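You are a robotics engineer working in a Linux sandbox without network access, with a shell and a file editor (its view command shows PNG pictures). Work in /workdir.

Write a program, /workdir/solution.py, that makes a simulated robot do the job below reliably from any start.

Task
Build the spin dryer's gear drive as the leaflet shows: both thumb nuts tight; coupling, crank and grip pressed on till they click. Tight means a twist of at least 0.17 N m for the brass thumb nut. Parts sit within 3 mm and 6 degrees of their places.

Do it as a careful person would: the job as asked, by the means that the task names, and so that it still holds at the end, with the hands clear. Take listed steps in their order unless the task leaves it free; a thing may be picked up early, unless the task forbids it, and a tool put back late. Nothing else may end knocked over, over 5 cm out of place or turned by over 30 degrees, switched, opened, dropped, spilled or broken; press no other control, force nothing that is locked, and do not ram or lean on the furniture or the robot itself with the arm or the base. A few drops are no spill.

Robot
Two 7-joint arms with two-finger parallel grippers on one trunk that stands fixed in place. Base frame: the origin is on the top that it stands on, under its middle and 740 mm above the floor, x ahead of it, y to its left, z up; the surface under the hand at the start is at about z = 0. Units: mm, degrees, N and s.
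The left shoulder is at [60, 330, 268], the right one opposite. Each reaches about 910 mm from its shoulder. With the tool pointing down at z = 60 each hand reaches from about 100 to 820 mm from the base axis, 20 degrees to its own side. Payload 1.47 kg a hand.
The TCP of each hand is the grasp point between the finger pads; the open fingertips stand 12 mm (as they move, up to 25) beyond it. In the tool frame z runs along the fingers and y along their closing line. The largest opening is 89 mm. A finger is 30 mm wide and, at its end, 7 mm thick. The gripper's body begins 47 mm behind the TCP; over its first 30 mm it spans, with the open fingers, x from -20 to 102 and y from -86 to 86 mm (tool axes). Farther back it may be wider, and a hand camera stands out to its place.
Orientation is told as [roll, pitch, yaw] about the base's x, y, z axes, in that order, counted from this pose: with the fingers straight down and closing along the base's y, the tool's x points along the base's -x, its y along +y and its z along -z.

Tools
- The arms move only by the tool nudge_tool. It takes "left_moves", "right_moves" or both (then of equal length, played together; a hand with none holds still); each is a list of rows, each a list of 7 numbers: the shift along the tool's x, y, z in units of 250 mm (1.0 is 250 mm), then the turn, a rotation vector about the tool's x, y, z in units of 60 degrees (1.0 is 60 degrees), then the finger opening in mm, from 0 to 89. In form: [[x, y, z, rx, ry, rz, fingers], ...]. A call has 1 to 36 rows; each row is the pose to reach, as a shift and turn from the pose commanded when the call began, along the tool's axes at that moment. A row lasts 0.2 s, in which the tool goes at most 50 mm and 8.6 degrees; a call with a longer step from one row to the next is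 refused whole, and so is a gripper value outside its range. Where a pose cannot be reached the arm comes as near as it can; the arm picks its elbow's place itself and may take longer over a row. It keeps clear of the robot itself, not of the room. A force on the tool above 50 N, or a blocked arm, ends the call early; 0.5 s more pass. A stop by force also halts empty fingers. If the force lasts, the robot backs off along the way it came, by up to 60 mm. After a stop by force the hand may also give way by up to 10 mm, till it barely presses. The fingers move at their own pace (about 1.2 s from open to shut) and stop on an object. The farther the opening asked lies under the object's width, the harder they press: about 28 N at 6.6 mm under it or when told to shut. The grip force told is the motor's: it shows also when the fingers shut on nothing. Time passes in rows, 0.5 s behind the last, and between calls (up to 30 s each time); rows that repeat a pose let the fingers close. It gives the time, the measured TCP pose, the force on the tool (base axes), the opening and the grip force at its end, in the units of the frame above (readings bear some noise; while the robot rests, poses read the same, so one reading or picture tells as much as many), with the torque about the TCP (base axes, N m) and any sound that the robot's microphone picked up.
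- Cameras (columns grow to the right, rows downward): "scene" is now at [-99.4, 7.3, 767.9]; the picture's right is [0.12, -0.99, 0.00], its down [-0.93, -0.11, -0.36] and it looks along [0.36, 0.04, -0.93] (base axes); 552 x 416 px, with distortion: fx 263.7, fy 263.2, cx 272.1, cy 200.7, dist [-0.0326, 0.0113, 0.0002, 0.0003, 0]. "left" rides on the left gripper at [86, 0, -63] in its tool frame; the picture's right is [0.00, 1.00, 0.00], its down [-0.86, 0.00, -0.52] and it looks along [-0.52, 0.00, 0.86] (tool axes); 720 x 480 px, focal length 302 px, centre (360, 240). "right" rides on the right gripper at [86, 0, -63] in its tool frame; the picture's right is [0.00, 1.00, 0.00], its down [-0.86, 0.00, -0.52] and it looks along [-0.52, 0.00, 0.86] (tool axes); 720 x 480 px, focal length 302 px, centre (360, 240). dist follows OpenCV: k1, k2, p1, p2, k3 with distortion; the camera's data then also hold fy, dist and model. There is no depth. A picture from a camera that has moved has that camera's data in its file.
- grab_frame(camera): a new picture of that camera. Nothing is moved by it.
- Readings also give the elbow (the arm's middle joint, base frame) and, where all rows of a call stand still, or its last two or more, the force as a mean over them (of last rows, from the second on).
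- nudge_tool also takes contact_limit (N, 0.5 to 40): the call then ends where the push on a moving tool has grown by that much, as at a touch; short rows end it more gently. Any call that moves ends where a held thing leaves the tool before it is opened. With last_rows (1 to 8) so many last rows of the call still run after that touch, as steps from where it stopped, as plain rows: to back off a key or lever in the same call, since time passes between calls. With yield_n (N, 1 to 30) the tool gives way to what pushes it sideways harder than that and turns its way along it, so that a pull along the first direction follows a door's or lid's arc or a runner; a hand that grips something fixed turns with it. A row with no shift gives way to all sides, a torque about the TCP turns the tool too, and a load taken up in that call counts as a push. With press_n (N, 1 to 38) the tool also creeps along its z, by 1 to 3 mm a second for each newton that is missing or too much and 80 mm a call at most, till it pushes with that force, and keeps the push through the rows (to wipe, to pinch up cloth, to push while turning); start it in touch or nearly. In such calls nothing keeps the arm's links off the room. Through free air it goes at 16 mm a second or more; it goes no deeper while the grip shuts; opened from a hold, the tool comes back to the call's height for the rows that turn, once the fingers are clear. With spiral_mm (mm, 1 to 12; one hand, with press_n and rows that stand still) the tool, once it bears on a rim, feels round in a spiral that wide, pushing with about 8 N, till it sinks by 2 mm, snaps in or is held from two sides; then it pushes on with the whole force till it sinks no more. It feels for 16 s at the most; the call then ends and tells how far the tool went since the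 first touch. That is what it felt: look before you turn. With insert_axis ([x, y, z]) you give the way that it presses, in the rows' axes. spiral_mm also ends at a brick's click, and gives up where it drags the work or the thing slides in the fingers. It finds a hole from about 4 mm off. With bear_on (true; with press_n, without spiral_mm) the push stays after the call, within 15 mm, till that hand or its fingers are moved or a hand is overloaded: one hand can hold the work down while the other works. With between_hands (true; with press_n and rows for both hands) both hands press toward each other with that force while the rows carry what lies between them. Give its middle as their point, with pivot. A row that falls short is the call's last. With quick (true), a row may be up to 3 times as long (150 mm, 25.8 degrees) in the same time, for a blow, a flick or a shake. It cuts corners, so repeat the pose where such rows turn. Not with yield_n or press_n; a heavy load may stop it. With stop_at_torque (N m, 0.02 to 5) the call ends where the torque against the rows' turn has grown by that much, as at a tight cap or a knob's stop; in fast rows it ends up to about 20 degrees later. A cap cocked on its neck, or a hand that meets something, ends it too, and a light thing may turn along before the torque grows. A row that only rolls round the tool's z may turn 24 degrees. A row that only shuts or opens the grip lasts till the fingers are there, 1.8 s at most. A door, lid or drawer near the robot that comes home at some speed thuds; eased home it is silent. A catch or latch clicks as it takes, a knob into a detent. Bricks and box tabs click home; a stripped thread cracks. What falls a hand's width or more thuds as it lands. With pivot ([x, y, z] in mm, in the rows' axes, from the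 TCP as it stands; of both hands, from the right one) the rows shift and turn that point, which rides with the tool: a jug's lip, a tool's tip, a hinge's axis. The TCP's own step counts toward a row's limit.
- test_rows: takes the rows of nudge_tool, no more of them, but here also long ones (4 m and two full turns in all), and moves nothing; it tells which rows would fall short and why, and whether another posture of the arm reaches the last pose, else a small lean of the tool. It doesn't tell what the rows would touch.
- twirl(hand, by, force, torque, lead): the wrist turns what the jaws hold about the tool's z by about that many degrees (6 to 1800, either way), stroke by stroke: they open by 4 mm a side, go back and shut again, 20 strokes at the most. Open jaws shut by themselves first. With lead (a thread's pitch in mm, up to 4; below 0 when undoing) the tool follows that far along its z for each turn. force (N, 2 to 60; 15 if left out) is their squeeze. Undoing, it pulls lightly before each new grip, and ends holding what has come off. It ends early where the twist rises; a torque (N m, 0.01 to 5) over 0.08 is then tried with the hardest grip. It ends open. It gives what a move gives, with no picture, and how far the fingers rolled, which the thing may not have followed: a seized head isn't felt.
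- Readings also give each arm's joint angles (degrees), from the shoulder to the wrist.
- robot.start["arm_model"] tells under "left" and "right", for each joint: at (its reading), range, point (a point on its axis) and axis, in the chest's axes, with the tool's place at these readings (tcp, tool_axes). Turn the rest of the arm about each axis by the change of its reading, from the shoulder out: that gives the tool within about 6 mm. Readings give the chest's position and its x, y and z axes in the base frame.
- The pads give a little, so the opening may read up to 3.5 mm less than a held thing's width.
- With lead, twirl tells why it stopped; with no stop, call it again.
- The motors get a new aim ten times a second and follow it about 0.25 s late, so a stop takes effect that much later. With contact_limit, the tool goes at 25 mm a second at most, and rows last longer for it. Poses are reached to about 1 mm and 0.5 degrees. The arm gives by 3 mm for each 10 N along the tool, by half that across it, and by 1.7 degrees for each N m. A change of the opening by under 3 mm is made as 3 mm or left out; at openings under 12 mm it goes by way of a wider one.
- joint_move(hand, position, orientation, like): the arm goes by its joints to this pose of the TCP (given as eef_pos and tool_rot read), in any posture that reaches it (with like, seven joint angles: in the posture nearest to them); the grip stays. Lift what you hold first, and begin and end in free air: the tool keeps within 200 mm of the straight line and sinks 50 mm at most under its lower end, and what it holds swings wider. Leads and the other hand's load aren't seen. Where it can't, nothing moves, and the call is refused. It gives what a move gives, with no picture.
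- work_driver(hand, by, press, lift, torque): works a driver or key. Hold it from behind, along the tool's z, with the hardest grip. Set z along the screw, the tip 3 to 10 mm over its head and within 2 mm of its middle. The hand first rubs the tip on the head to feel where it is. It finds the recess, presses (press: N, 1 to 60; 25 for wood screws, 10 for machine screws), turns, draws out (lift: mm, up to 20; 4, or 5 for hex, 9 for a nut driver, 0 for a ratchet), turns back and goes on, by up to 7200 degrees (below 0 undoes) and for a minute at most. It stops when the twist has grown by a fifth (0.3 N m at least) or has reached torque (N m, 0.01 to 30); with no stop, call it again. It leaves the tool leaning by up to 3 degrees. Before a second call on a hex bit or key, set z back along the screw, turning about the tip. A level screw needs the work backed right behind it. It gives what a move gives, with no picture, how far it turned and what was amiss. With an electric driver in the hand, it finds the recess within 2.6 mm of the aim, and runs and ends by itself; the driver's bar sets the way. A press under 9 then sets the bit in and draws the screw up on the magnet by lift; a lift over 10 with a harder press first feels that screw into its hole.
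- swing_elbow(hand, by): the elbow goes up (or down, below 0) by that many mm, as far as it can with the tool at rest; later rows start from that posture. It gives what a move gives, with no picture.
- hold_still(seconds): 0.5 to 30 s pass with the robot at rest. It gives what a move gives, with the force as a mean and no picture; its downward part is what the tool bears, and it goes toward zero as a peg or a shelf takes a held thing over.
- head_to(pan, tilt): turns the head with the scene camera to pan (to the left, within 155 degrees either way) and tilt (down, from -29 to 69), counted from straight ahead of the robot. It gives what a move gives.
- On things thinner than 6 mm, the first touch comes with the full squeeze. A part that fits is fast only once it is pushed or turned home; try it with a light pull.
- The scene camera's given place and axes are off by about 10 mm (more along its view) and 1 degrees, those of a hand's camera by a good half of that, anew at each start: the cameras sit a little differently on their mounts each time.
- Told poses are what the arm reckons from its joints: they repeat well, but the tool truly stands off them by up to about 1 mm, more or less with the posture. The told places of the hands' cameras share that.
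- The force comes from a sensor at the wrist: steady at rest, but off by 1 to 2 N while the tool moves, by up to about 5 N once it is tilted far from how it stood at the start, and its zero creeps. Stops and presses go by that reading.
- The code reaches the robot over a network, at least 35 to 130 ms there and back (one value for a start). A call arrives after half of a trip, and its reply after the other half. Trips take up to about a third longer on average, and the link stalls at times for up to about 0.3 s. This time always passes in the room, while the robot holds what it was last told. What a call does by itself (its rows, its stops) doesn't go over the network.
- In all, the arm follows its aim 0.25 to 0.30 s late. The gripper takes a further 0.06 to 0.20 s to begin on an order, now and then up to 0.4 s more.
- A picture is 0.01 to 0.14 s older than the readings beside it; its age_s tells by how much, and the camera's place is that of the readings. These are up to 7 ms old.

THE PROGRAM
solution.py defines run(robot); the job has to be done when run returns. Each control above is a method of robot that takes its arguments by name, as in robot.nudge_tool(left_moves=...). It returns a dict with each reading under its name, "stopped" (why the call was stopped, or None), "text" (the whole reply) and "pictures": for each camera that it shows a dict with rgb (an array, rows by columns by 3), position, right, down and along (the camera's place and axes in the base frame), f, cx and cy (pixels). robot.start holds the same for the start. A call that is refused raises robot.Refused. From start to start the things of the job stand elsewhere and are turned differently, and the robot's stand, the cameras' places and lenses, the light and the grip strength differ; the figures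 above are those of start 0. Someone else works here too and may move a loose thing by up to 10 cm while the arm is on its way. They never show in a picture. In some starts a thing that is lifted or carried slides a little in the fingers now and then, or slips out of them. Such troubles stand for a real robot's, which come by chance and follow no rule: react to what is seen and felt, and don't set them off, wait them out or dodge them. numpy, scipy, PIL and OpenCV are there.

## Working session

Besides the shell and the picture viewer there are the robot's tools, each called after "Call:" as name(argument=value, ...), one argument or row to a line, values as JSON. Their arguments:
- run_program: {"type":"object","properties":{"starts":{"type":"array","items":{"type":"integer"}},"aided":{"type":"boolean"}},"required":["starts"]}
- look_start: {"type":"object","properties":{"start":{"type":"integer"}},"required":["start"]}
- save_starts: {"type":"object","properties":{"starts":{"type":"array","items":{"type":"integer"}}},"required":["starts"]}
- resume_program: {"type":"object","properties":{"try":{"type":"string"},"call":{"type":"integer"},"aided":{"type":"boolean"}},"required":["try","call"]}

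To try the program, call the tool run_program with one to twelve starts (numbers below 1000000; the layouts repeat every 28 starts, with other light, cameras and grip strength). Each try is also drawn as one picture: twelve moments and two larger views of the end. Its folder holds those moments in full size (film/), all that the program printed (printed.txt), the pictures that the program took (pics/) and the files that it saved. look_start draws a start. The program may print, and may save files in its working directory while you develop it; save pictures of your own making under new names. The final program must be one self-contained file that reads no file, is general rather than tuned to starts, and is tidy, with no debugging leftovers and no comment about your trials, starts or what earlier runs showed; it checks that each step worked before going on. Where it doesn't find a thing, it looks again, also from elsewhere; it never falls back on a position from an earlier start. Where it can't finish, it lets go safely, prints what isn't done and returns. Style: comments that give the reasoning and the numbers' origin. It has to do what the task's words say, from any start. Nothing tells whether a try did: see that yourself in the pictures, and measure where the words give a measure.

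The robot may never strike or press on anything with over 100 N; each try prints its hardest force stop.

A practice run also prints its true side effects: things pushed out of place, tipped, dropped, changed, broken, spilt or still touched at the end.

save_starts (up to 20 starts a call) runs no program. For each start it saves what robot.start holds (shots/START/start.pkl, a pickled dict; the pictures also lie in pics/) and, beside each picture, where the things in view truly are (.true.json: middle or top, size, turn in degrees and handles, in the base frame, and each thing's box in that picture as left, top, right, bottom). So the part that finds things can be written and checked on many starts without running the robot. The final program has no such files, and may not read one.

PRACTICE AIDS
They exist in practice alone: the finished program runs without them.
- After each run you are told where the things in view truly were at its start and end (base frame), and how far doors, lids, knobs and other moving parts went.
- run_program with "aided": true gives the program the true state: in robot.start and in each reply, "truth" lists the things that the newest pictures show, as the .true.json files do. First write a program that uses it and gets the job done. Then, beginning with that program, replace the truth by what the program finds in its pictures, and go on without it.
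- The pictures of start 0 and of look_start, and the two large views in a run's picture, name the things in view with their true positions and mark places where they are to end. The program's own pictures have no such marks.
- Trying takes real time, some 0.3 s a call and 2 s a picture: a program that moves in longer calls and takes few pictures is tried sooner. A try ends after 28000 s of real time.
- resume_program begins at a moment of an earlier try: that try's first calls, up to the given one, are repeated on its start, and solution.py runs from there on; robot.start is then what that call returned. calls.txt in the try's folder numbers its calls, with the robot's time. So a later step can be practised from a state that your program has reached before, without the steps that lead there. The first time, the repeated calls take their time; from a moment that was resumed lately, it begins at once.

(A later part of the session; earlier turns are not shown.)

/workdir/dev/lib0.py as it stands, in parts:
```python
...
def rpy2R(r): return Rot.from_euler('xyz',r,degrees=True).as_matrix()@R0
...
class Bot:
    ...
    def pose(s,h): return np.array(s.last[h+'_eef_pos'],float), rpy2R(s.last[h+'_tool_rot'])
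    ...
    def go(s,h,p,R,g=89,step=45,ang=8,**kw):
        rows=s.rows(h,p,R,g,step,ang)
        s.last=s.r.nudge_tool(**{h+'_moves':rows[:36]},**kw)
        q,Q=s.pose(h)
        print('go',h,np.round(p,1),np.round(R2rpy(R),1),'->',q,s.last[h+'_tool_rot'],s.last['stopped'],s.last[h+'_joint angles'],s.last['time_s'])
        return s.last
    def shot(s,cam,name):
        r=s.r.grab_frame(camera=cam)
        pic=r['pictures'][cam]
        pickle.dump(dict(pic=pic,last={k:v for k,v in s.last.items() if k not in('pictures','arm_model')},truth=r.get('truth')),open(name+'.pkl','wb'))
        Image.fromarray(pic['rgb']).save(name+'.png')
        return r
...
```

View /workdir/dev/v.png

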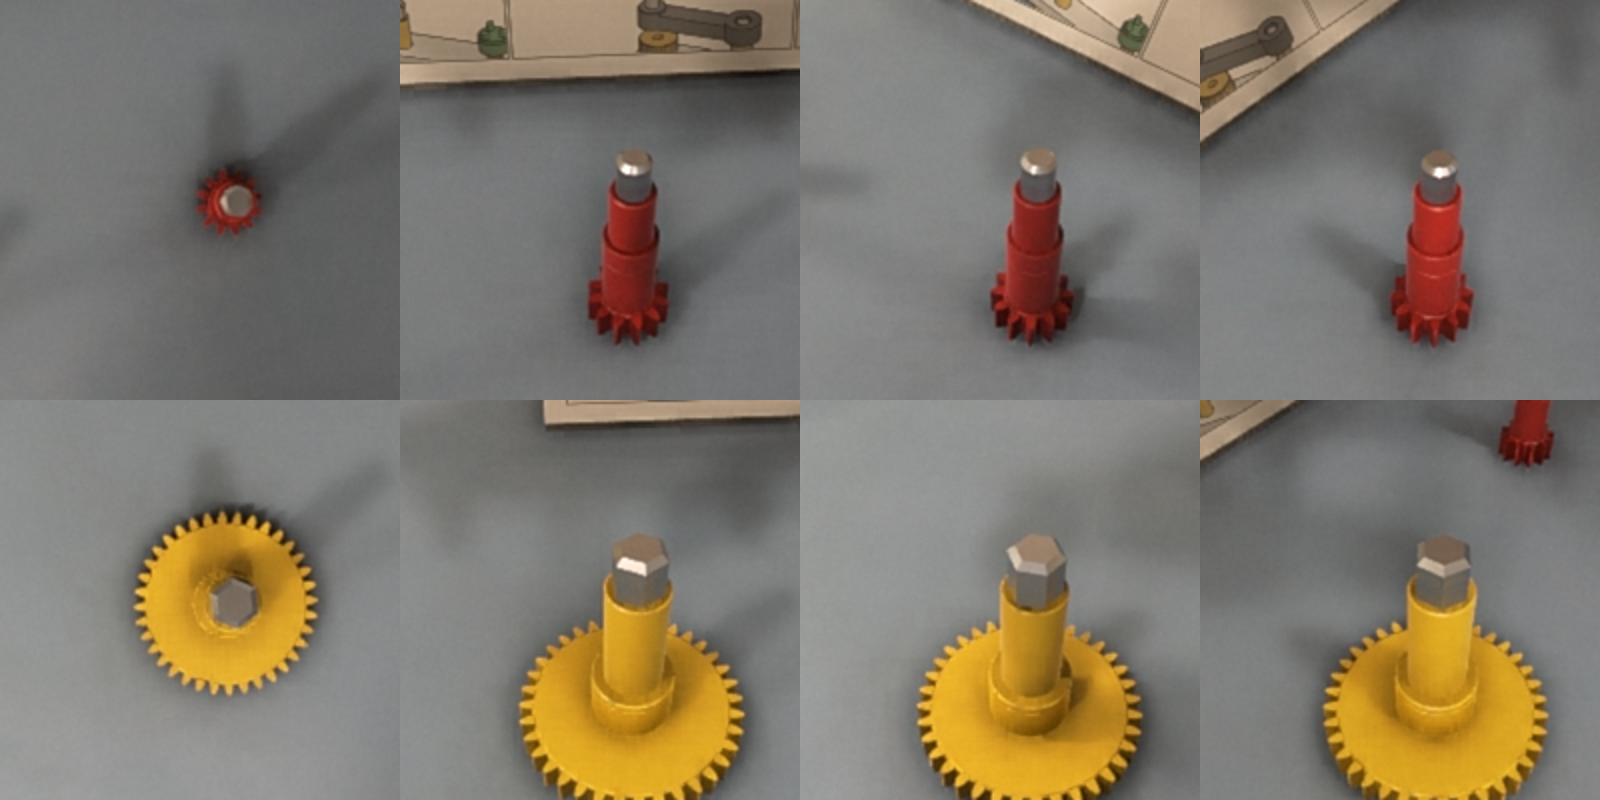

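View /workdir/dev/v2.png

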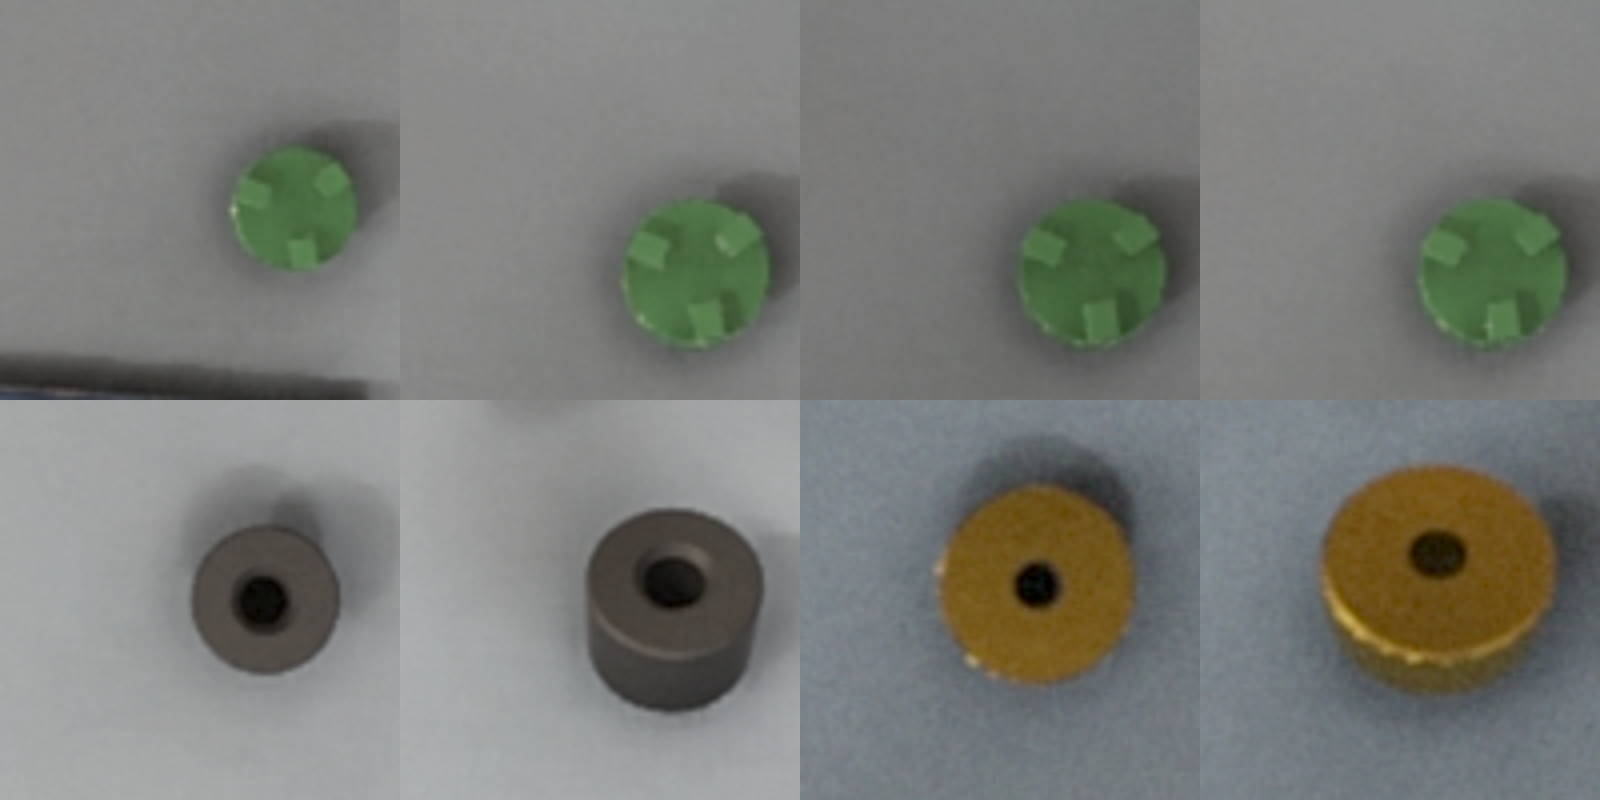

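View /workdir/dev/v3.png

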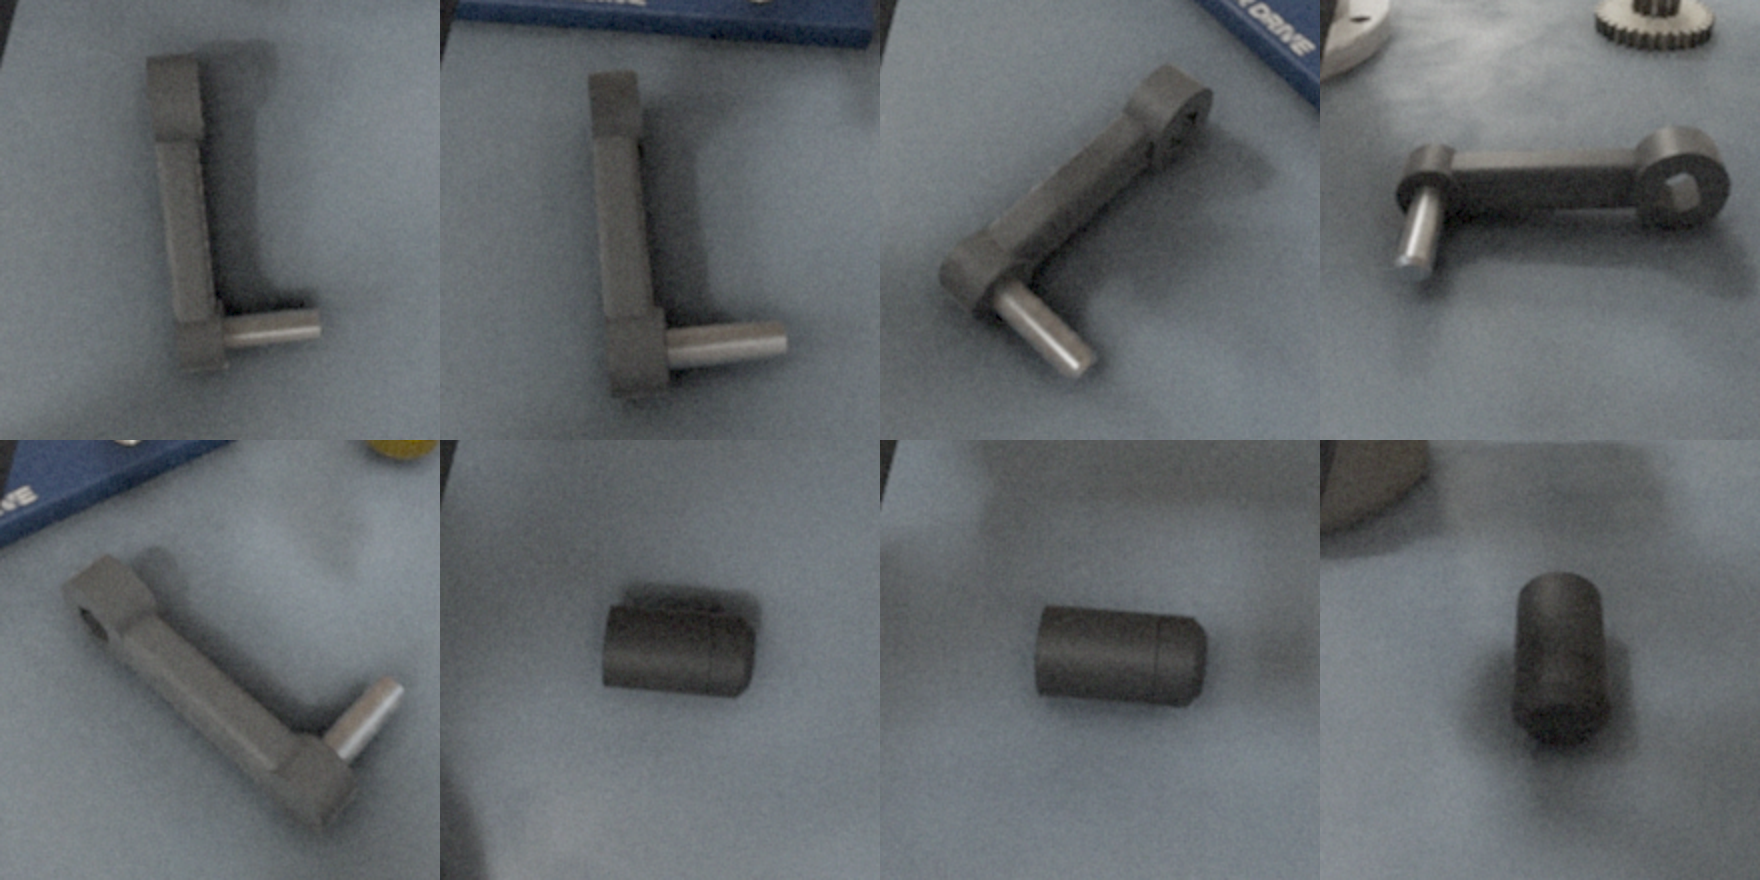

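```bash
cd /workdir && cut -c1-220 runs/005_start4/printed.txt | head -36; python3 -c "
import sys; sys.path.insert(0,'dev')
from PIL import Image
import numpy as np
r='runs/005_start4/'
a=[np.array(Image.open(r+f'{k}.png').rotate(180)) for k in ('whi0','whi1','bri0','bri1')]
Image.fromarray(np.vstack([np.hstack(a[:2]),np.hstack(a[2:])])).save('dev/v.png')
"
```

```text
go left [400 200 330] [0. 0. 0.] -> [399.1 207.3 328.3] [-1.5, 0.2, 0.3] None [-56.9, -47.2, 50.3, 120.5, 35.8, 93.9, 165.1] 3.2
go left [399.1 207.3 130. ] [-1.5  0.2  0.3] -> [400.  204.9 131.8] [0.0, 0.1, 0.0] None [-58.4, -47.1, 73.6, 143.1, 50.8, 65.3, 161.0] 5.0
go left [487.1 369.  130. ] [ 0. 31.  0.] -> [487.8 368.6 130.1] [-0.2, 31.2, -0.1] None [-131.5, -46.7, 111.6, 99.3, 30.5, 94.6, 149.2] 6.6
go left [487.1 369.   94.7] [ 0. 31.  0.] -> [486.7 370.2  94.8] [0.0, 30.8, 0.1] None [-132.1, -49.4, 113.7, 101.7, 33.1, 90.4, 148.5] 7.6
go left [459.5 369.   90.1] [  0. -10.   0.] -> [459.2 368.4  90.3] [0.1, -10.2, 0.0] None [-87.0, -29.8, 84.7, 147.0, 54.1, 37.6, 135.2] 9.7
go left [454.7 379.3  90.1] [ -0. -10.  50.] -> [455.4 378.5  90.1] [0.2, -10.1, 45.4] None [-90.2, -56.5, 86.3, 143.7, 66.7, 55.5, 175.3] 12.0
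go left [454.7 358.7  90.1] [  0. -10. -50.] -> [455.  358.6  89.7] [0.1, -10.0, -50.1] None [-92.6, -30.4, 85.5, 143.7, 56.3, 48.5, 81.2] 15.2
go left [455.  358.6 130. ] [  0.1 -10.  -50.1] -> [454.7 358.2 130.4] [0.3, -10.0, -50.0] None [-84.7, -33.4, 74.3, 142.2, 52.2, 55.5, 84.3] 16.3
go left [441.1 487.  130. ] [ 0. 31.  0.] -> [440.9 487.8 129.5] [-0.2, 31.3, 0.0] None [-136.4, -53.9, 101.3, 105.8, 32.2, 91.9, 130.7] 18.6
go left [441.1 487.   97.7] [ 0. 31.  0.] -> [441.1 486.8  97.1] [-0.2, 31.0, -0.1] None [-137.0, -56.2, 103.9, 107.5, 35.0, 88.5, 130.3] 19.5
go left [413.5 487.   93.1] [  0. -10.   0.] -> [413.6 486.9  93. ] [-0.2, -10.0, -0.1] None [-106.1, -40.8, 81.6, 147.2, 64.7, 50.7, 108.0] 21.6
go left [408.7 497.3  93.1] [ -0. -10.  50.] -> [409.  496.9  93.4] [0.0, -10.0, 50.0] None [-105.6, -53.4, 83.6, 146.9, 67.3, 53.8, 159.8] 23.9
go left [408.7 476.7  93.1] [  0. -10. -50.] -> [409.2 477.1  93.3] [0.1, -10.2, -50.2] None [-107.8, -27.4, 80.8, 144.9, 51.3, 50.4, 64.7] 27.4
go left [409.2 477.1 130. ] [  0.1 -10.2 -50.2] -> [408.6 476.8 130.5] [0.3, -10.0, -50.0] None [-100.7, -31.4, 70.7, 143.3, 48.7, 57.7, 66.8] 28.5
go left [430.1 166.  130. ] [ 0. 31.  0.] -> [429.2 174.4 130.1] [-0.6, 30.3, -1.5] None [-107.5, -32.8, 116.3, 109.9, 31.0, 89.3, 173.3] 32.4
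go left [430.1 166.   59.7] [ 0. 31.  0.] -> [429.1 174.5 127.9] [-0.6, 30.3, -1.5] None [-107.6, -33.0, 116.5, 110.0, 31.2, 89.1, 173.2] 34.0
go left [410.5 166.   52.1] [0. 0. 0.] -> [422.9 171.7 101.9] [0.0, 19.8, -0.7] None [-92.9, -31.2, 107.1, 122.4, 34.7, 73.8, 173.0] 35.3
go left [402.8 182.5  52.1] [ 0.  0. 50.] -> [422.  171.3 101.2] [0.2, 19.4, 0.3] None [-92.2, -31.1, 106.5, 123.0, 35.1, 73.2, 173.9] 36.4
go left [402.8 149.5  52.1] [  0.   0. -50.] -> [422.  171.4 101.1] [0.2, 19.4, 0.3] None [-92.2, -31.1, 106.5, 123.0, 35.0, 73.2, 173.8] 37.5
go left [422.  171.4 130. ] [ 0.2 19.4  0.3] -> [422.8 172.3 106.6] [0.2, 19.4, 0.3] None [-91.6, -30.7, 105.6, 122.7, 34.5, 73.8, 174.1] 38.6
go left [331.1 500.  130. ] [ 0. 31.  0.] -> [329.9 500.2 129.4] [-0.3, 30.8, -0.1] None [-120.4, -30.5, 91.7, 131.3, 13.6, 75.7, 137.5] 41.0
go left [331.1 500.   58.7] [ 0. 31.  0.] -> [330.4 499.7  57.8] [0.2, 31.4, 0.2] None [-133.2, -35.3, 108.1, 133.5, 19.7, 66.0, 136.9] 42.0
go left [311.5 500.   51.1] [0. 0. 0.] -> [311.6 500.1  51.3] [-0.2, -0.3, 0.1] None [-94.4, -21.6, 67.4, 160.5, 38.1, 34.0, 118.6] 44.0
go left [311.6 500.1 130. ] [-0.2 -0.3  0.1] -> [311.7 499.5 129.7] [-0.1, -0.4, 0.1] None [-84.8, -38.0, 51.6, 156.2, 36.3, 55.3, 117.6] 45.2
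go left [231.  324.9 130. ] [  0.  31. -90.] -> [231.  325.2 131.1] [0.0, 31.3, -90.0] None [-3.3, -60.7, 45.9, 173.3, 10.1, 70.2, 104.9] 48.8
go left [231.  324.9  67.7] [  0.  31. -90.] -> [230.2 324.8  66.8] [-0.2, 31.0, -90.3] None [8.4, -37.3, 31.9, 178.3, -9.1, 52.2, 128.3] 50.3
go left [231.  359.1  70.7] [ -0. -10. -90.] -> [231.5 358.7  70.8] [0.2, -10.4, -90.0] None [26.5, -92.4, -74.8, 177.7, -65.5, 88.6, 114.4] 52.6
go left [300 450 250] [0. 0. 0.] -> [300.7 449.6 250. ] [0.2, 0.2, 0.0] None [9.9, -48.3, -27.6, 147.7, -20.9, 78.1, 175.2] 55.9
go right [387.4  59.2 130. ] [-0.1  0.  -0.1] -> [387.3  59.2 130.2] [-0.1, 0.0, -0.1] None [43.1, 14.1, 7.1, 116.3, -2.3, 49.8, -128.4] 57.5
go right [247.1 218.  130. ] [ 0. 31.  0.] -> [247.2 218.7 130.4] [-0.1, 30.8, -0.1] None [48.9, 39.4, 16.9, 81.1, 17.1, 75.9, -123.0] 59.2
go right [247.1 218.   62.7] [ 0. 31.  0.] -> [246.7 217.6  62.5] [-0.1, 31.3, -0.1] None [48.6, 45.0, 17.2, 83.8, 16.6, 68.6, -125.6] 60.2
go right [222.3 218.   63.6] [0. 0. 0.] -> [222.9 217.4  63.3] [0.2, -0.1, -0.1] None [68.7, 30.8, 5.4, 103.5, -3.9, 45.6, -103.9] 61.9
go right [216.5 230.5  63.6] [ 0.  0. 50.] -> [216.1 231.7  64.2] [0.0, -0.1, 50.3] None [62.1, 33.6, 14.3, 99.9, -10.8, 47.8, -148.9] 64.2
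go right [206.3 215.3  66. ] [ -0. -20.  97.] -> [206.2 214.7  66. ] [-0.2, -19.9, 97.3] None [22.9, 35.3, 49.7, 121.1, -43.8, 22.2, -175.3] 66.5
go right [218.5 207.5  63.6] [  0.   0. -40.] -> [218.2 207.5  63.4] [-0.2, 0.1, -40.5] None [52.1, 31.5, 24.0, 105.6, -16.8, 46.6, -54.8] 71.0
go right [218.2 207.5 130. ] [ -0.2   0.1 -40.5] -> [218.6 207.2 130.3] [-0.2, 0.1, -40.5] None [50.2, 25.3, 26.6, 103.0, -13.4, 55.0, -57.1] 72.3
```

View /workdir/dev/v.png

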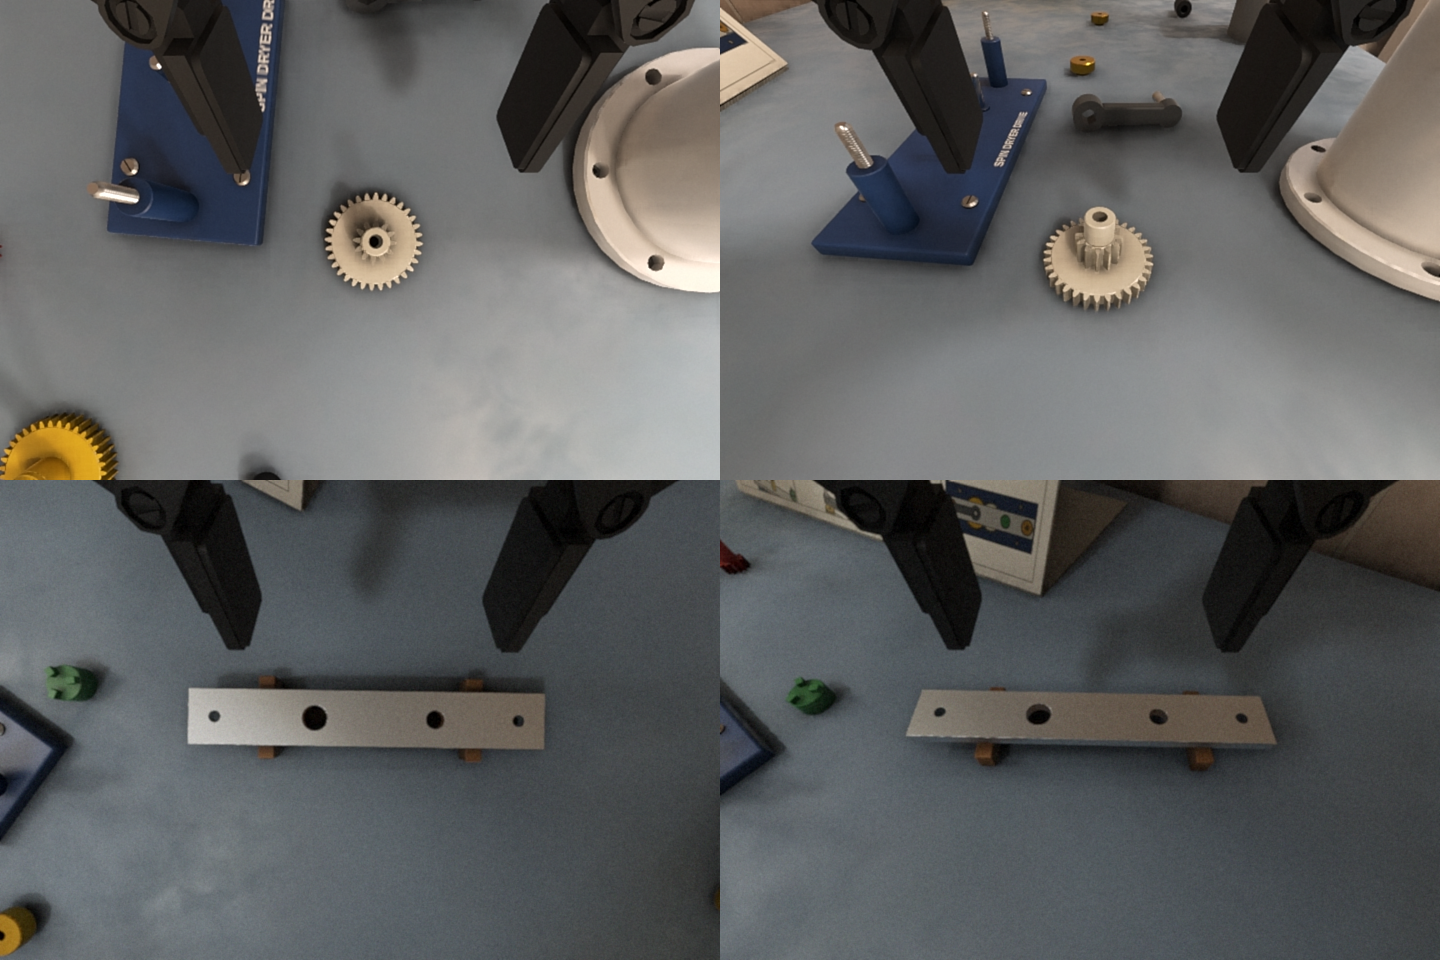

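View /workdir/runs/005_start4/film.png

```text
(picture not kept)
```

```bash
cd /workdir && cat > dev/kin0.py <<'E'
import pickle,numpy as np
from scipy.spatial.transform import Rotation as Rot
np.set_printoptions(precision=3,suppress=True,linewidth=160)
for s in (0,1,4):
  d=pickle.load(open(f'shots/{s}/start.pkl','rb'))
  for h in ('left','right'):
    m=d['arm_model'][h]
    P=np.array(m['point']+[m['tcp']]);A=np.array(m['axis']); A/=np.linalg.norm(A,axis=1)[:,None]; T=np.array(m['tool_axes'])
    for j in range(7):
        R=Rot.from_rotvec(-np.radians(m['at'][j])*A[j]).as_matrix()
        P[j+1:]=(P[j+1:]-P[j])@R.T+P[j]; A[j+1:]=A[j+1:]@R.T; T=T@R.T
    print(s,h); print(P.T); print(A.T); print(T)
E
python3 dev/kin0.py | head -44
cat > dev/ex3.py <<'E'
def run(robot):
    b=Bot(robot); h='right'
    b.go(h,[350,-150,150],rpy2R([0,0,0]))
    def show(tag,r): print(tag,r[h+'_eef_pos'],r[h+'_tool_rot'],r[h+'_force'],r[h+'_wrist_torque'],r[h+'_grip_width'],r['time_s'],r['stopped'])
    for k in range(3): show('still',robot.nudge_tool(right_moves=[[0,0,0,0,0,0,89]]))
    for k in range(5): show('x+0.3',robot.nudge_tool(right_moves=[[0.3/250,0,0,0,0,0,89]]))
    for k in range(5): show('y+1',robot.nudge_tool(right_moves=[[0,1/250,0,0,0,0,89]]))
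    for k in range(5): show('z+1',robot.nudge_tool(right_moves=[[0,0,1/250,0,0,0,89]]))
    for k in range(3):
        show('z+30',robot.nudge_tool(right_moves=[[0,0,30/250,0,0,0,89]]))
        show('z-30',robot.nudge_tool(right_moves=[[0,0,-30/250,0,0,0,89]]))
    for k in range(3):
        show('z+30 slow',robot.nudge_tool(right_moves=[[0,0,i*5/250,0,0,0,89] for i in (1,2,3,4,5,6,6,6)]))
        show('z-30 slow',robot.nudge_tool(right_moves=[[0,0,-i*5/250,0,0,0,89] for i in (1,2,3,4,5,6,6,6)]))
    for k in range(4): show('rz+1',robot.nudge_tool(right_moves=[[0,0,0,0,0,1/60,89]]))
    r=robot.hold_still(seconds=1); show('hold',r); print(r['text'])
    b.last=r
    for tgt,yaw in [([165,-335,30],180),([58,-239,30],270),([32,-461,30],90),([-58,-84,30],0),([28,-88,30],0),([28,-88,30],90),([28,-88,30],180),([28,-88,30],270)]:
        p0,Ra=b.pose(h)
        d=Ra.T@(np.array(tgt,float)-p0); rv=Rot.from_matrix(Ra.T@rpy2R([0,0,yaw])).as_rotvec(degrees=True)
        r=robot.test_rows(right_moves=[[*(d/250),*(rv/60),40]])
        print(tgt,yaw,r)
    r=robot.joint_move(hand=h,position=[350,-330,150],orientation=[0,0,180],like=[0,0,0,120,0,60,0]); print(r['text'])
    for w in (89,70,50,40,30,20,10,0):
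        b.last=robot.nudge_tool(right_moves=[[0,0,0,0,0,0,w]]); show('w',b.last); print(b.last['right_grip_force']); b.shot(h,f'w{w}')
E
cat dev/lib0.py dev/ex3.py > solution.py
```

```text
0 left
[[ 60.     60.     60.017 112.501  34.927  34.927 -41.139 -41.135]
 [330.    330.    330.054 329.984 329.972 329.972 329.958 329.896]
 [  0.      0.    293.018 293.028 635.488 635.488 732.559 882.359]]
[[ 0. -0.  0. -0.  0. -0.  0.]
 [ 0.  1. -0.  1.  0.  1. -0.]
 [-1.  0. -1.  0. -1. -0. -1.]]
[[-1. -0. -0.]
 [ 0. -1.  0.]
 [-0.  0.  1.]]
0 right
[[  60.      60.      59.998  112.481   34.96    34.96   -40.984  -40.956]
 [-330.    -330.    -330.019 -329.968 -330.016 -330.016 -330.034 -330.084]
 [   0.       0.     293.054  293.031  635.582  635.582  732.627  882.427]]
[[ 0. -0.  0. -0. -0. -0.  0.]
 [ 0.  1.  0.  1. -0.  1.  0.]
 [ 1.  0.  1. -0.  1. -0.  1.]]
[[-1. -0.  0.]
 [ 0. -1.  0.]
 [ 0.  0.  1.]]
1 left
[[ 60.     60.     60.017 112.462  34.895  34.895 -41.151 -41.151]
 [330.    330.    329.993 330.033 329.994 329.994 330.076 330.148]
 [  0.      0.    293.066 293.008 635.468 635.468 732.463 882.263]]
[[ 0. -0.  0.  0.  0.  0.  0.]
 [ 0.  1.  0.  1. -0.  1. -0.]
 [-1.  0. -1. -0. -1. -0. -1.]]
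[[-1.  0. -0.]
 [-0. -1.  0.]
 [-0.  0.  1.]]
1 right
[[  60.      60.      60.01   112.492   34.92    34.92   -41.129  -41.218]
 [-330.    -330.    -329.954 -330.008 -329.985 -329.985 -329.978 -329.945]
 [   0.       0.     292.981  293.037  635.498  635.498  732.569  882.268]]
[[ 0.  0. -0. -0. -0. -0. -0.]
 [ 0.  1.  0.  1. -0.  1.  0.]
 [ 1.  0.  1. -0.  1. -0.  1.]]
[[-1. -0. -0.]
 [ 0. -1.  0.]
 [-0.  0.  1.]]
4 left
[[ 60.     60.     60.033 112.543  35.05   35.05  -40.967 -41.022]
 [330.    330.    329.989 329.977 329.986 329.986 330.028 330.035]
 [  0.      0.    293.023 293.059 635.558 635.558 732.591 882.291]]
```

Call:
run_program(
  starts=[0],
)

```text
start 0: the program ran to its end; ended at 53 s after 61 calls; force stops 0; side effects: none; picture: runs/006_start0/film.png
truly, at the start (base frame, mm): red pinion middle [354.0, 391.0, 28.0], turned 146.0 degrees; white double gear middle [301.0, 190.0, 16.0], turned 124.0 degrees; black spacer middle [138.0, 193.0, 7.0], turned 121.0 degrees; yellow crank gear middle [235.0, 384.0, 31.0], turned 52.0 degrees; silver bridge plate middle [215.0, -46.0, 18.0], turned -96.0 degrees; brass thumb nut middle [138.0, 134.0, 7.0], turned -155.0 degrees; brass thumb nut middle [102.0, 18.0, 7.0], turned 108.0 degrees; green coupling middle [327.0, 48.0, 8.0], turned -68.0 degrees; grey crank middle [37.0, 119.0, 11.0], turned 80.0 degrees; black crank grip middle [281.0, -231.0, 11.0], turned -77.0 degrees; gear drive leaflet middle [499.0, 139.0, 133.0], turned -85.0 degrees; yellow spares bin middle [489.0, 737.0, 35.0], turned -93.0 degrees; bridge rest middle [214.0, -48.0, 7.0], turned -96.0 degrees; yellow spares bin middle [269.0, 751.0, 35.0], turned -88.0 degrees
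truly, at the end (base frame, mm): red pinion middle [354.0, 391.0, 28.0], turned 146.0 degrees; white double gear middle [301.0, 190.0, 16.0], turned 124.0 degrees; black spacer middle [138.0, 193.0, 7.0], turned 121.0 degrees; yellow crank gear middle [235.0, 384.0, 31.0], turned 52.0 degrees; silver bridge plate middle [215.0, -46.0, 18.0], turned -96.0 degrees; brass thumb nut middle [138.0, 134.0, 7.0], turned -155.0 degrees; brass thumb nut middle [102.0, 18.0, 7.0], turned 108.0 degrees; green coupling middle [327.0, 48.0, 8.0], turned -68.0 degrees; grey crank middle [37.0, 119.0, 11.0], turned 80.0 degrees; black crank grip middle [281.0, -231.0, 11.0], turned -77.0 degrees; yellow spares bin middle [260.0, -379.0, 35.0], turned -96.0 degrees; yellow spares bin middle [480.0, -363.0, 35.0], turned -90.0 degrees; bridge rest middle [214.0, -48.0, 7.0], turned -96.0 degrees; yellow spares bin middle [489.0, 737.0, 35.0], turned -93.0 degrees; yellow spares bin middle [269.0, 751.0, 35.0], turned -88.0 degrees; gear drive leaflet middle [499.0, 139.0, 133.0], turned -85.0 degrees
s in reach': '', 'pictures': {}}
[28, -88, 30] 180 {'stopped': None, 'text': "right hand would fall short: row 1 (row 1: the arm would meet the robot's body; short by 36.0 mm and 19.0 degrees; no clear posture reaches the last pose from here)", 'right hand would fall short': "row 1 (row 1: the arm would meet the robot's body; short by 36.0 mm and 19.0 degrees; no clear posture reaches the last pose from here)", 'pictures': {}}
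[28, -88, 30] 270 {'stopped': None, 'text': "right hand would fall short: row 1 (row 1: the arm would meet the robot's body; short by 19.0 mm and 5.0 degrees; no clear posture reaches the last pose from here; it does with the tool turned by [0.0, 15.0, 0.0] degrees about the base axes)", 'right hand would fall short': "row 1 (row 1: the arm would meet the robot's body; short by 19.0 mm and 5.0 degrees; no clear posture reaches the last pose from here; it does with the tool turned by [0.0, 15.0, 0.0] degrees about the base axes)", 'pictures': {}}
time_s: 42.4
left_eef_pos: [407.5, 495.0, 324.2]
left_tool_rot: [-0.1, 0.0, 0.1]
left_force: [0.2, 0.0, -0.1]
left_wrist_torque: [0.01, 0.03, 0.0]
left_grip_width: 88.7
left_grip_force: 0.1
left_joint angles: [-63.4, -22.2, 31.3, 119.5, 11.5, 79.9, 144.0]
left_elbow: [54.0, 256.1, 556.1]
right_eef_pos: [350.0, -330.0, 149.7]
right_tool_rot: [-0.1, 0.0, 179.8]
right_force: [-0.5, -0.7, 0.0]
right_wrist_torque: [0.1, -0.07, 0.0]
right_grip_width: 88.7
right_grip_force: 0.2
right_joint angles: [-34.2, -36.0, 34.2, 157.6, 23.6, 55.8, -19.0]
right_elbow: [-37.0, -228.9, 530.8]
chest position: [-0.1, 0.1, 268.0]
chest axes: [[1.0, 0.0, 0.0], [0.0, 1.0, 0.0], [0.0, 0.0, 1.0]]
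head pan, tilt: [6.9, 69.0]
w [350.2, -329.8, 149.8] [-0.1, 0.0, 179.9] [-0.4, -0.7, 0.0] [0.11, -0.06, -0.01] 88.7 43.1 None
0.0
w [350.2, -329.8, 149.7] [-0.1, 0.0, 179.9] [-0.4, -0.8, 0.0] [0.11, -0.06, -0.01] 70.0 44.6 None
0.1
w [350.2, -329.8, 149.7] [-0.1, 0.0, 179.9] [-0.5, -0.7, 0.0] [0.1, -0.08, -0.01] 50.0 46.0 None
0.0
w [350.2, -329.8, 149.7] [-0.1, 0.0, 179.9] [-0.4, -0.7, -0.1] [0.1, -0.07, -0.01] 40.0 47.5 None
0.1
w [350.2, -329.8, 150.4] [-0.1, 0.0, 179.9] [-0.4, -0.6, -0.1] [0.11, -0.05, 0.0] 29.9 48.7 None
0.0
w [350.2, -329.8, 150.3] [-0.1, 0.0, 179.9] [-0.4, -0.6, 0.0] [0.11, -0.06, 0.0] 20.1 50.2 None
0.0
w [350.2, -329.8, 150.2] [-0.1, 0.0, 179.9] [-0.4, -0.7, 0.0] [0.11, -0.05, -0.01] 10.0 51.4 None
0.0
w [350.1, -329.8, 150.2] [-0.1, 0.0, 179.9] [-0.4, -0.6, 0.0] [0.1, -0.05, -0.01] 0.0 52.9 None
22.5
```

```bash
cd /workdir && grep -v "^left_\|^right_\|^chest\|^head" runs/006_start0/printed.txt | sed "s/', 'right hand.*//; s/\", 'right hand.*//" | cut -c1-330 | head -52;  python3 -c "
from PIL import Image
import numpy as np
r='runs/006_start0/'
a=[np.array(Image.open(r+f'w{k}.png').rotate(180))[:260] for k in (89,70,50,30,10,0)]
a=[(255*(x/255.)**0.6).astype('uint8') for x in a]
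Image.fromarray(np.vstack([np.hstack(a[:2]),np.hstack(a[2:4]),np.hstack(a[4:])])).save('dev/v.png')
"
```

```text
go right [ 350 -150  150] [0. 0. 0.] -> [ 350.  -150.   150.2] [0.2, -0.1, 0.0] None [27.8, -18.9, 4.0, 149.8, 1.8, 48.9, -149.6] 1.8
still [349.9, -149.7, 150.0] [0.0, 0.0, 0.0] [0.0, -0.3, 0.5] [0.05, -0.01, 0.0] 88.7 2.6 None
still [350.0, -149.7, 150.0] [0.0, 0.0, 0.0] [0.1, -0.1, 0.4] [0.03, 0.0, 0.0] 88.7 3.4 None
still [350.0, -149.7, 150.0] [0.0, 0.0, 0.0] [0.0, -0.2, 0.5] [0.04, -0.02, 0.0] 88.7 4.2 None
x+0.3 [350.0, -149.7, 150.0] [0.0, 0.0, 0.0] [0.0, -0.2, 0.5] [0.03, -0.01, 0.0] 88.7 5.0 None
x+0.3 [350.0, -149.7, 150.0] [0.0, 0.0, 0.0] [0.1, -0.3, 0.5] [0.04, 0.0, -0.01] 88.7 5.8 None
x+0.3 [349.0, -149.7, 150.0] [0.0, 0.0, 0.0] [0.0, -0.3, 0.3] [0.05, -0.02, -0.01] 88.7 6.5 None
x+0.3 [349.1, -149.7, 150.0] [0.0, 0.0, 0.0] [0.0, -0.3, 0.3] [0.06, -0.02, -0.02] 88.7 7.3 None
x+0.3 [349.1, -149.7, 150.0] [0.0, 0.0, 0.0] [-0.1, -0.3, 0.3] [0.05, -0.02, 0.0] 88.7 8.1 None
y+1 [349.0, -148.7, 150.1] [0.0, 0.0, 0.0] [-0.1, -0.2, 0.0] [0.03, -0.02, 0.0] 88.7 8.9 None
y+1 [348.7, -147.6, 150.0] [0.0, 0.0, 0.0] [-0.1, -0.2, 0.0] [0.03, -0.02, -0.01] 88.7 9.7 None
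y+1 [348.5, -146.6, 149.9] [0.0, 0.0, 0.0] [-0.1, -0.2, -0.1] [0.03, -0.02, -0.01] 88.7 10.5 None
y+1 [348.4, -145.6, 149.9] [0.0, 0.0, 0.0] [0.0, -0.3, 0.2] [0.04, 0.0, -0.01] 88.7 11.3 None
y+1 [348.5, -144.2, 149.9] [0.0, 0.0, 0.0] [-0.3, 0.1, 0.1] [-0.01, -0.04, -0.01] 88.7 12.1 None
z+1 [348.5, -144.4, 148.7] [0.0, 0.0, 0.0] [0.2, 0.0, 0.2] [0.02, 0.01, 0.01] 88.7 12.9 None
z+1 [348.6, -144.4, 147.5] [0.0, 0.0, 0.0] [0.1, 0.3, 0.1] [-0.03, 0.0, -0.01] 88.7 13.7 None
z+1 [348.5, -144.4, 147.5] [0.0, 0.0, 0.0] [0.1, 0.2, 0.1] [-0.01, 0.01, 0.0] 88.7 14.5 None
z+1 [348.3, -144.7, 146.5] [0.0, 0.0, 0.0] [0.1, 0.4, 0.2] [-0.04, 0.02, -0.01] 88.7 15.3 None
z+1 [348.5, -144.7, 145.5] [0.0, 0.0, 0.0] [0.2, 0.1, 0.4] [-0.01, 0.03, -0.01] 88.7 16.1 None
z+30 [348.1, -144.9, 114.4] [0.0, 0.1, 0.0] [0.5, -0.3, -0.2] [0.05, 0.08, -0.01] 88.7 16.8 None
z-30 [348.3, -145.4, 145.0] [0.1, -0.1, 0.0] [0.2, -0.1, 0.4] [0.01, 0.01, -0.01] 88.7 17.6 None
z+30 [347.7, -144.5, 115.1] [-0.1, 0.1, 0.0] [0.3, -0.1, -0.2] [0.01, 0.04, -0.01] 88.7 18.4 None
z-30 [348.9, -145.0, 145.3] [0.1, -0.1, 0.0] [0.3, 0.3, 0.1] [-0.03, 0.05, 0.0] 88.7 19.2 None
z+30 [348.1, -145.2, 114.7] [0.0, 0.0, 0.0] [0.0, -0.2, 0.4] [0.03, -0.03, 0.0] 88.7 20.2 None
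z-30 [348.5, -144.8, 146.0] [0.1, -0.2, 0.0] [0.2, -0.1, 0.1] [0.03, 0.01, 0.0] 88.7 20.9 None
z+30 slow [349.0, -144.9, 115.0] [0.0, 0.0, 0.0] [-0.1, -0.2, 0.3] [0.03, -0.02, 0.0] 88.7 23.1 None
z-30 slow [348.7, -144.8, 144.8] [0.0, 0.0, 0.0] [0.1, 0.0, 0.2] [0.02, 0.0, 0.0] 88.7 25.3 None
z+30 slow [348.6, -145.1, 115.2] [0.0, 0.0, 0.0] [-0.4, -0.2, 0.5] [0.04, -0.07, 0.0] 88.7 27.5 None
z-30 slow [348.6, -145.0, 145.3] [0.0, 0.0, 0.0] [0.0, -0.3, 0.2] [0.04, -0.01, 0.0] 88.7 29.7 None
z+30 slow [348.7, -144.6, 115.1] [0.0, 0.0, 0.0] [-0.3, -0.2, 0.2] [0.04, -0.05, -0.01] 88.7 31.9 None
z-30 slow [348.8, -144.9, 145.1] [0.0, 0.0, 0.0] [0.0, -0.2, 0.2] [0.04, -0.01, -0.01] 88.7 34.1 None
rz+1 [348.8, -144.9, 145.0] [0.0, 0.0, -1.0] [0.3, -0.2, -0.1] [0.03, 0.02, -0.01] 88.7 34.9 None
rz+1 [348.9, -144.9, 145.0] [0.0, 0.0, -2.0] [0.3, -0.1, 0.1] [0.01, 0.03, 0.0] 88.7 35.7 None
rz+1 [348.9, -144.9, 144.9] [0.0, 0.0, -3.1] [0.3, -0.6, -0.1] [0.09, 0.03, -0.02] 88.7 36.5 None
rz+1 [348.9, -144.9, 144.9] [0.0, 0.0, -4.0] [0.2, -0.6, -0.2] [0.1, 0.03, 0.0] 88.7 37.3 None
hold [348.9, -144.9, 144.9] [0.0, 0.0, -4.0] [0.2, -0.7, -0.2] [0.11, 0.02, -0.01] 88.7 38.8 None
time_s: 38.8
[165, -335, 30] 180 {'stopped': None, 'text': 'right hand would fall short: row 1 (row 1: joint 2, 4 at its end (1 is at the shoulder); short by 81.0 mm and 49.0 degrees; no clear posture reaches the last pose from here; it does with the tool turned by [-21.0, 21.0, 0.0] degrees about the base axes)
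[58, -239, 30] 270 {'stopped': None, 'text': 'right hand would fall short: row 1 (row 1: joint 2, 4 at its end (1 is at the shoulder); short by 115.0 mm and 30.0 degrees; no clear posture reaches the last pose from here; it does with the tool turned by [-21.0, -21.0, 0.0] degrees about the base axes)
[32, -461, 30] 90 {'stopped': None, 'text': "right hand would fall short: row 1 (row 1: the arm would meet the robot's body; short by 282.0 mm and 57.0 degrees; another posture of the arm reaches the last pose)
[-58, -84, 30] 0 {'stopped': None, 'text': "right hand would fall short: row 1 (row 1: the arm would meet the robot's body; short by 105.0 mm and 1.0 degrees; no clear posture reaches the last pose from here; it does with the tool turned by [-11.0, -11.0, 0.0] degrees about the base axes)
[28, -88, 30] 0 {'stopped': None, 'text': "right hand would fall short: row 1 (row 1: the arm would meet the robot's body; short by 26.0 mm and 0.0 degrees; no clear posture reaches the last pose from here)
[28, -88, 30] 90 {'stopped': None, 'text': 'every row is in reach', 'every row is in reach': '', 'pictures': {}}
[28, -88, 30] 180 {'stopped': None, 'text': "right hand would fall short: row 1 (row 1: the arm would meet the robot's body; short by 36.0 mm and 19.0 degrees; no clear posture reaches the last pose from here)
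[28, -88, 30] 270 {'stopped': None, 'text': "right hand would fall short: row 1 (row 1: the arm would meet the robot's body; short by 19.0 mm and 5.0 degrees; no clear posture reaches the last pose from here; it does with the tool turned by [0.0, 15.0, 0.0] degrees about the base axes)
time_s: 42.4
w [350.2, -329.8, 149.8] [-0.1, 0.0, 179.9] [-0.4, -0.7, 0.0] [0.11, -0.06, -0.01] 88.7 43.1 None
0.0
w [350.2, -329.8, 149.7] [-0.1, 0.0, 179.9] [-0.4, -0.8, 0.0] [0.11, -0.06, -0.01] 70.0 44.6 None
0.1
w [350.2, -329.8, 149.7] [-0.1, 0.0, 179.9] [-0.5, -0.7, 0.0] [0.1, -0.08, -0.01] 50.0 46.0 None
0.0
```

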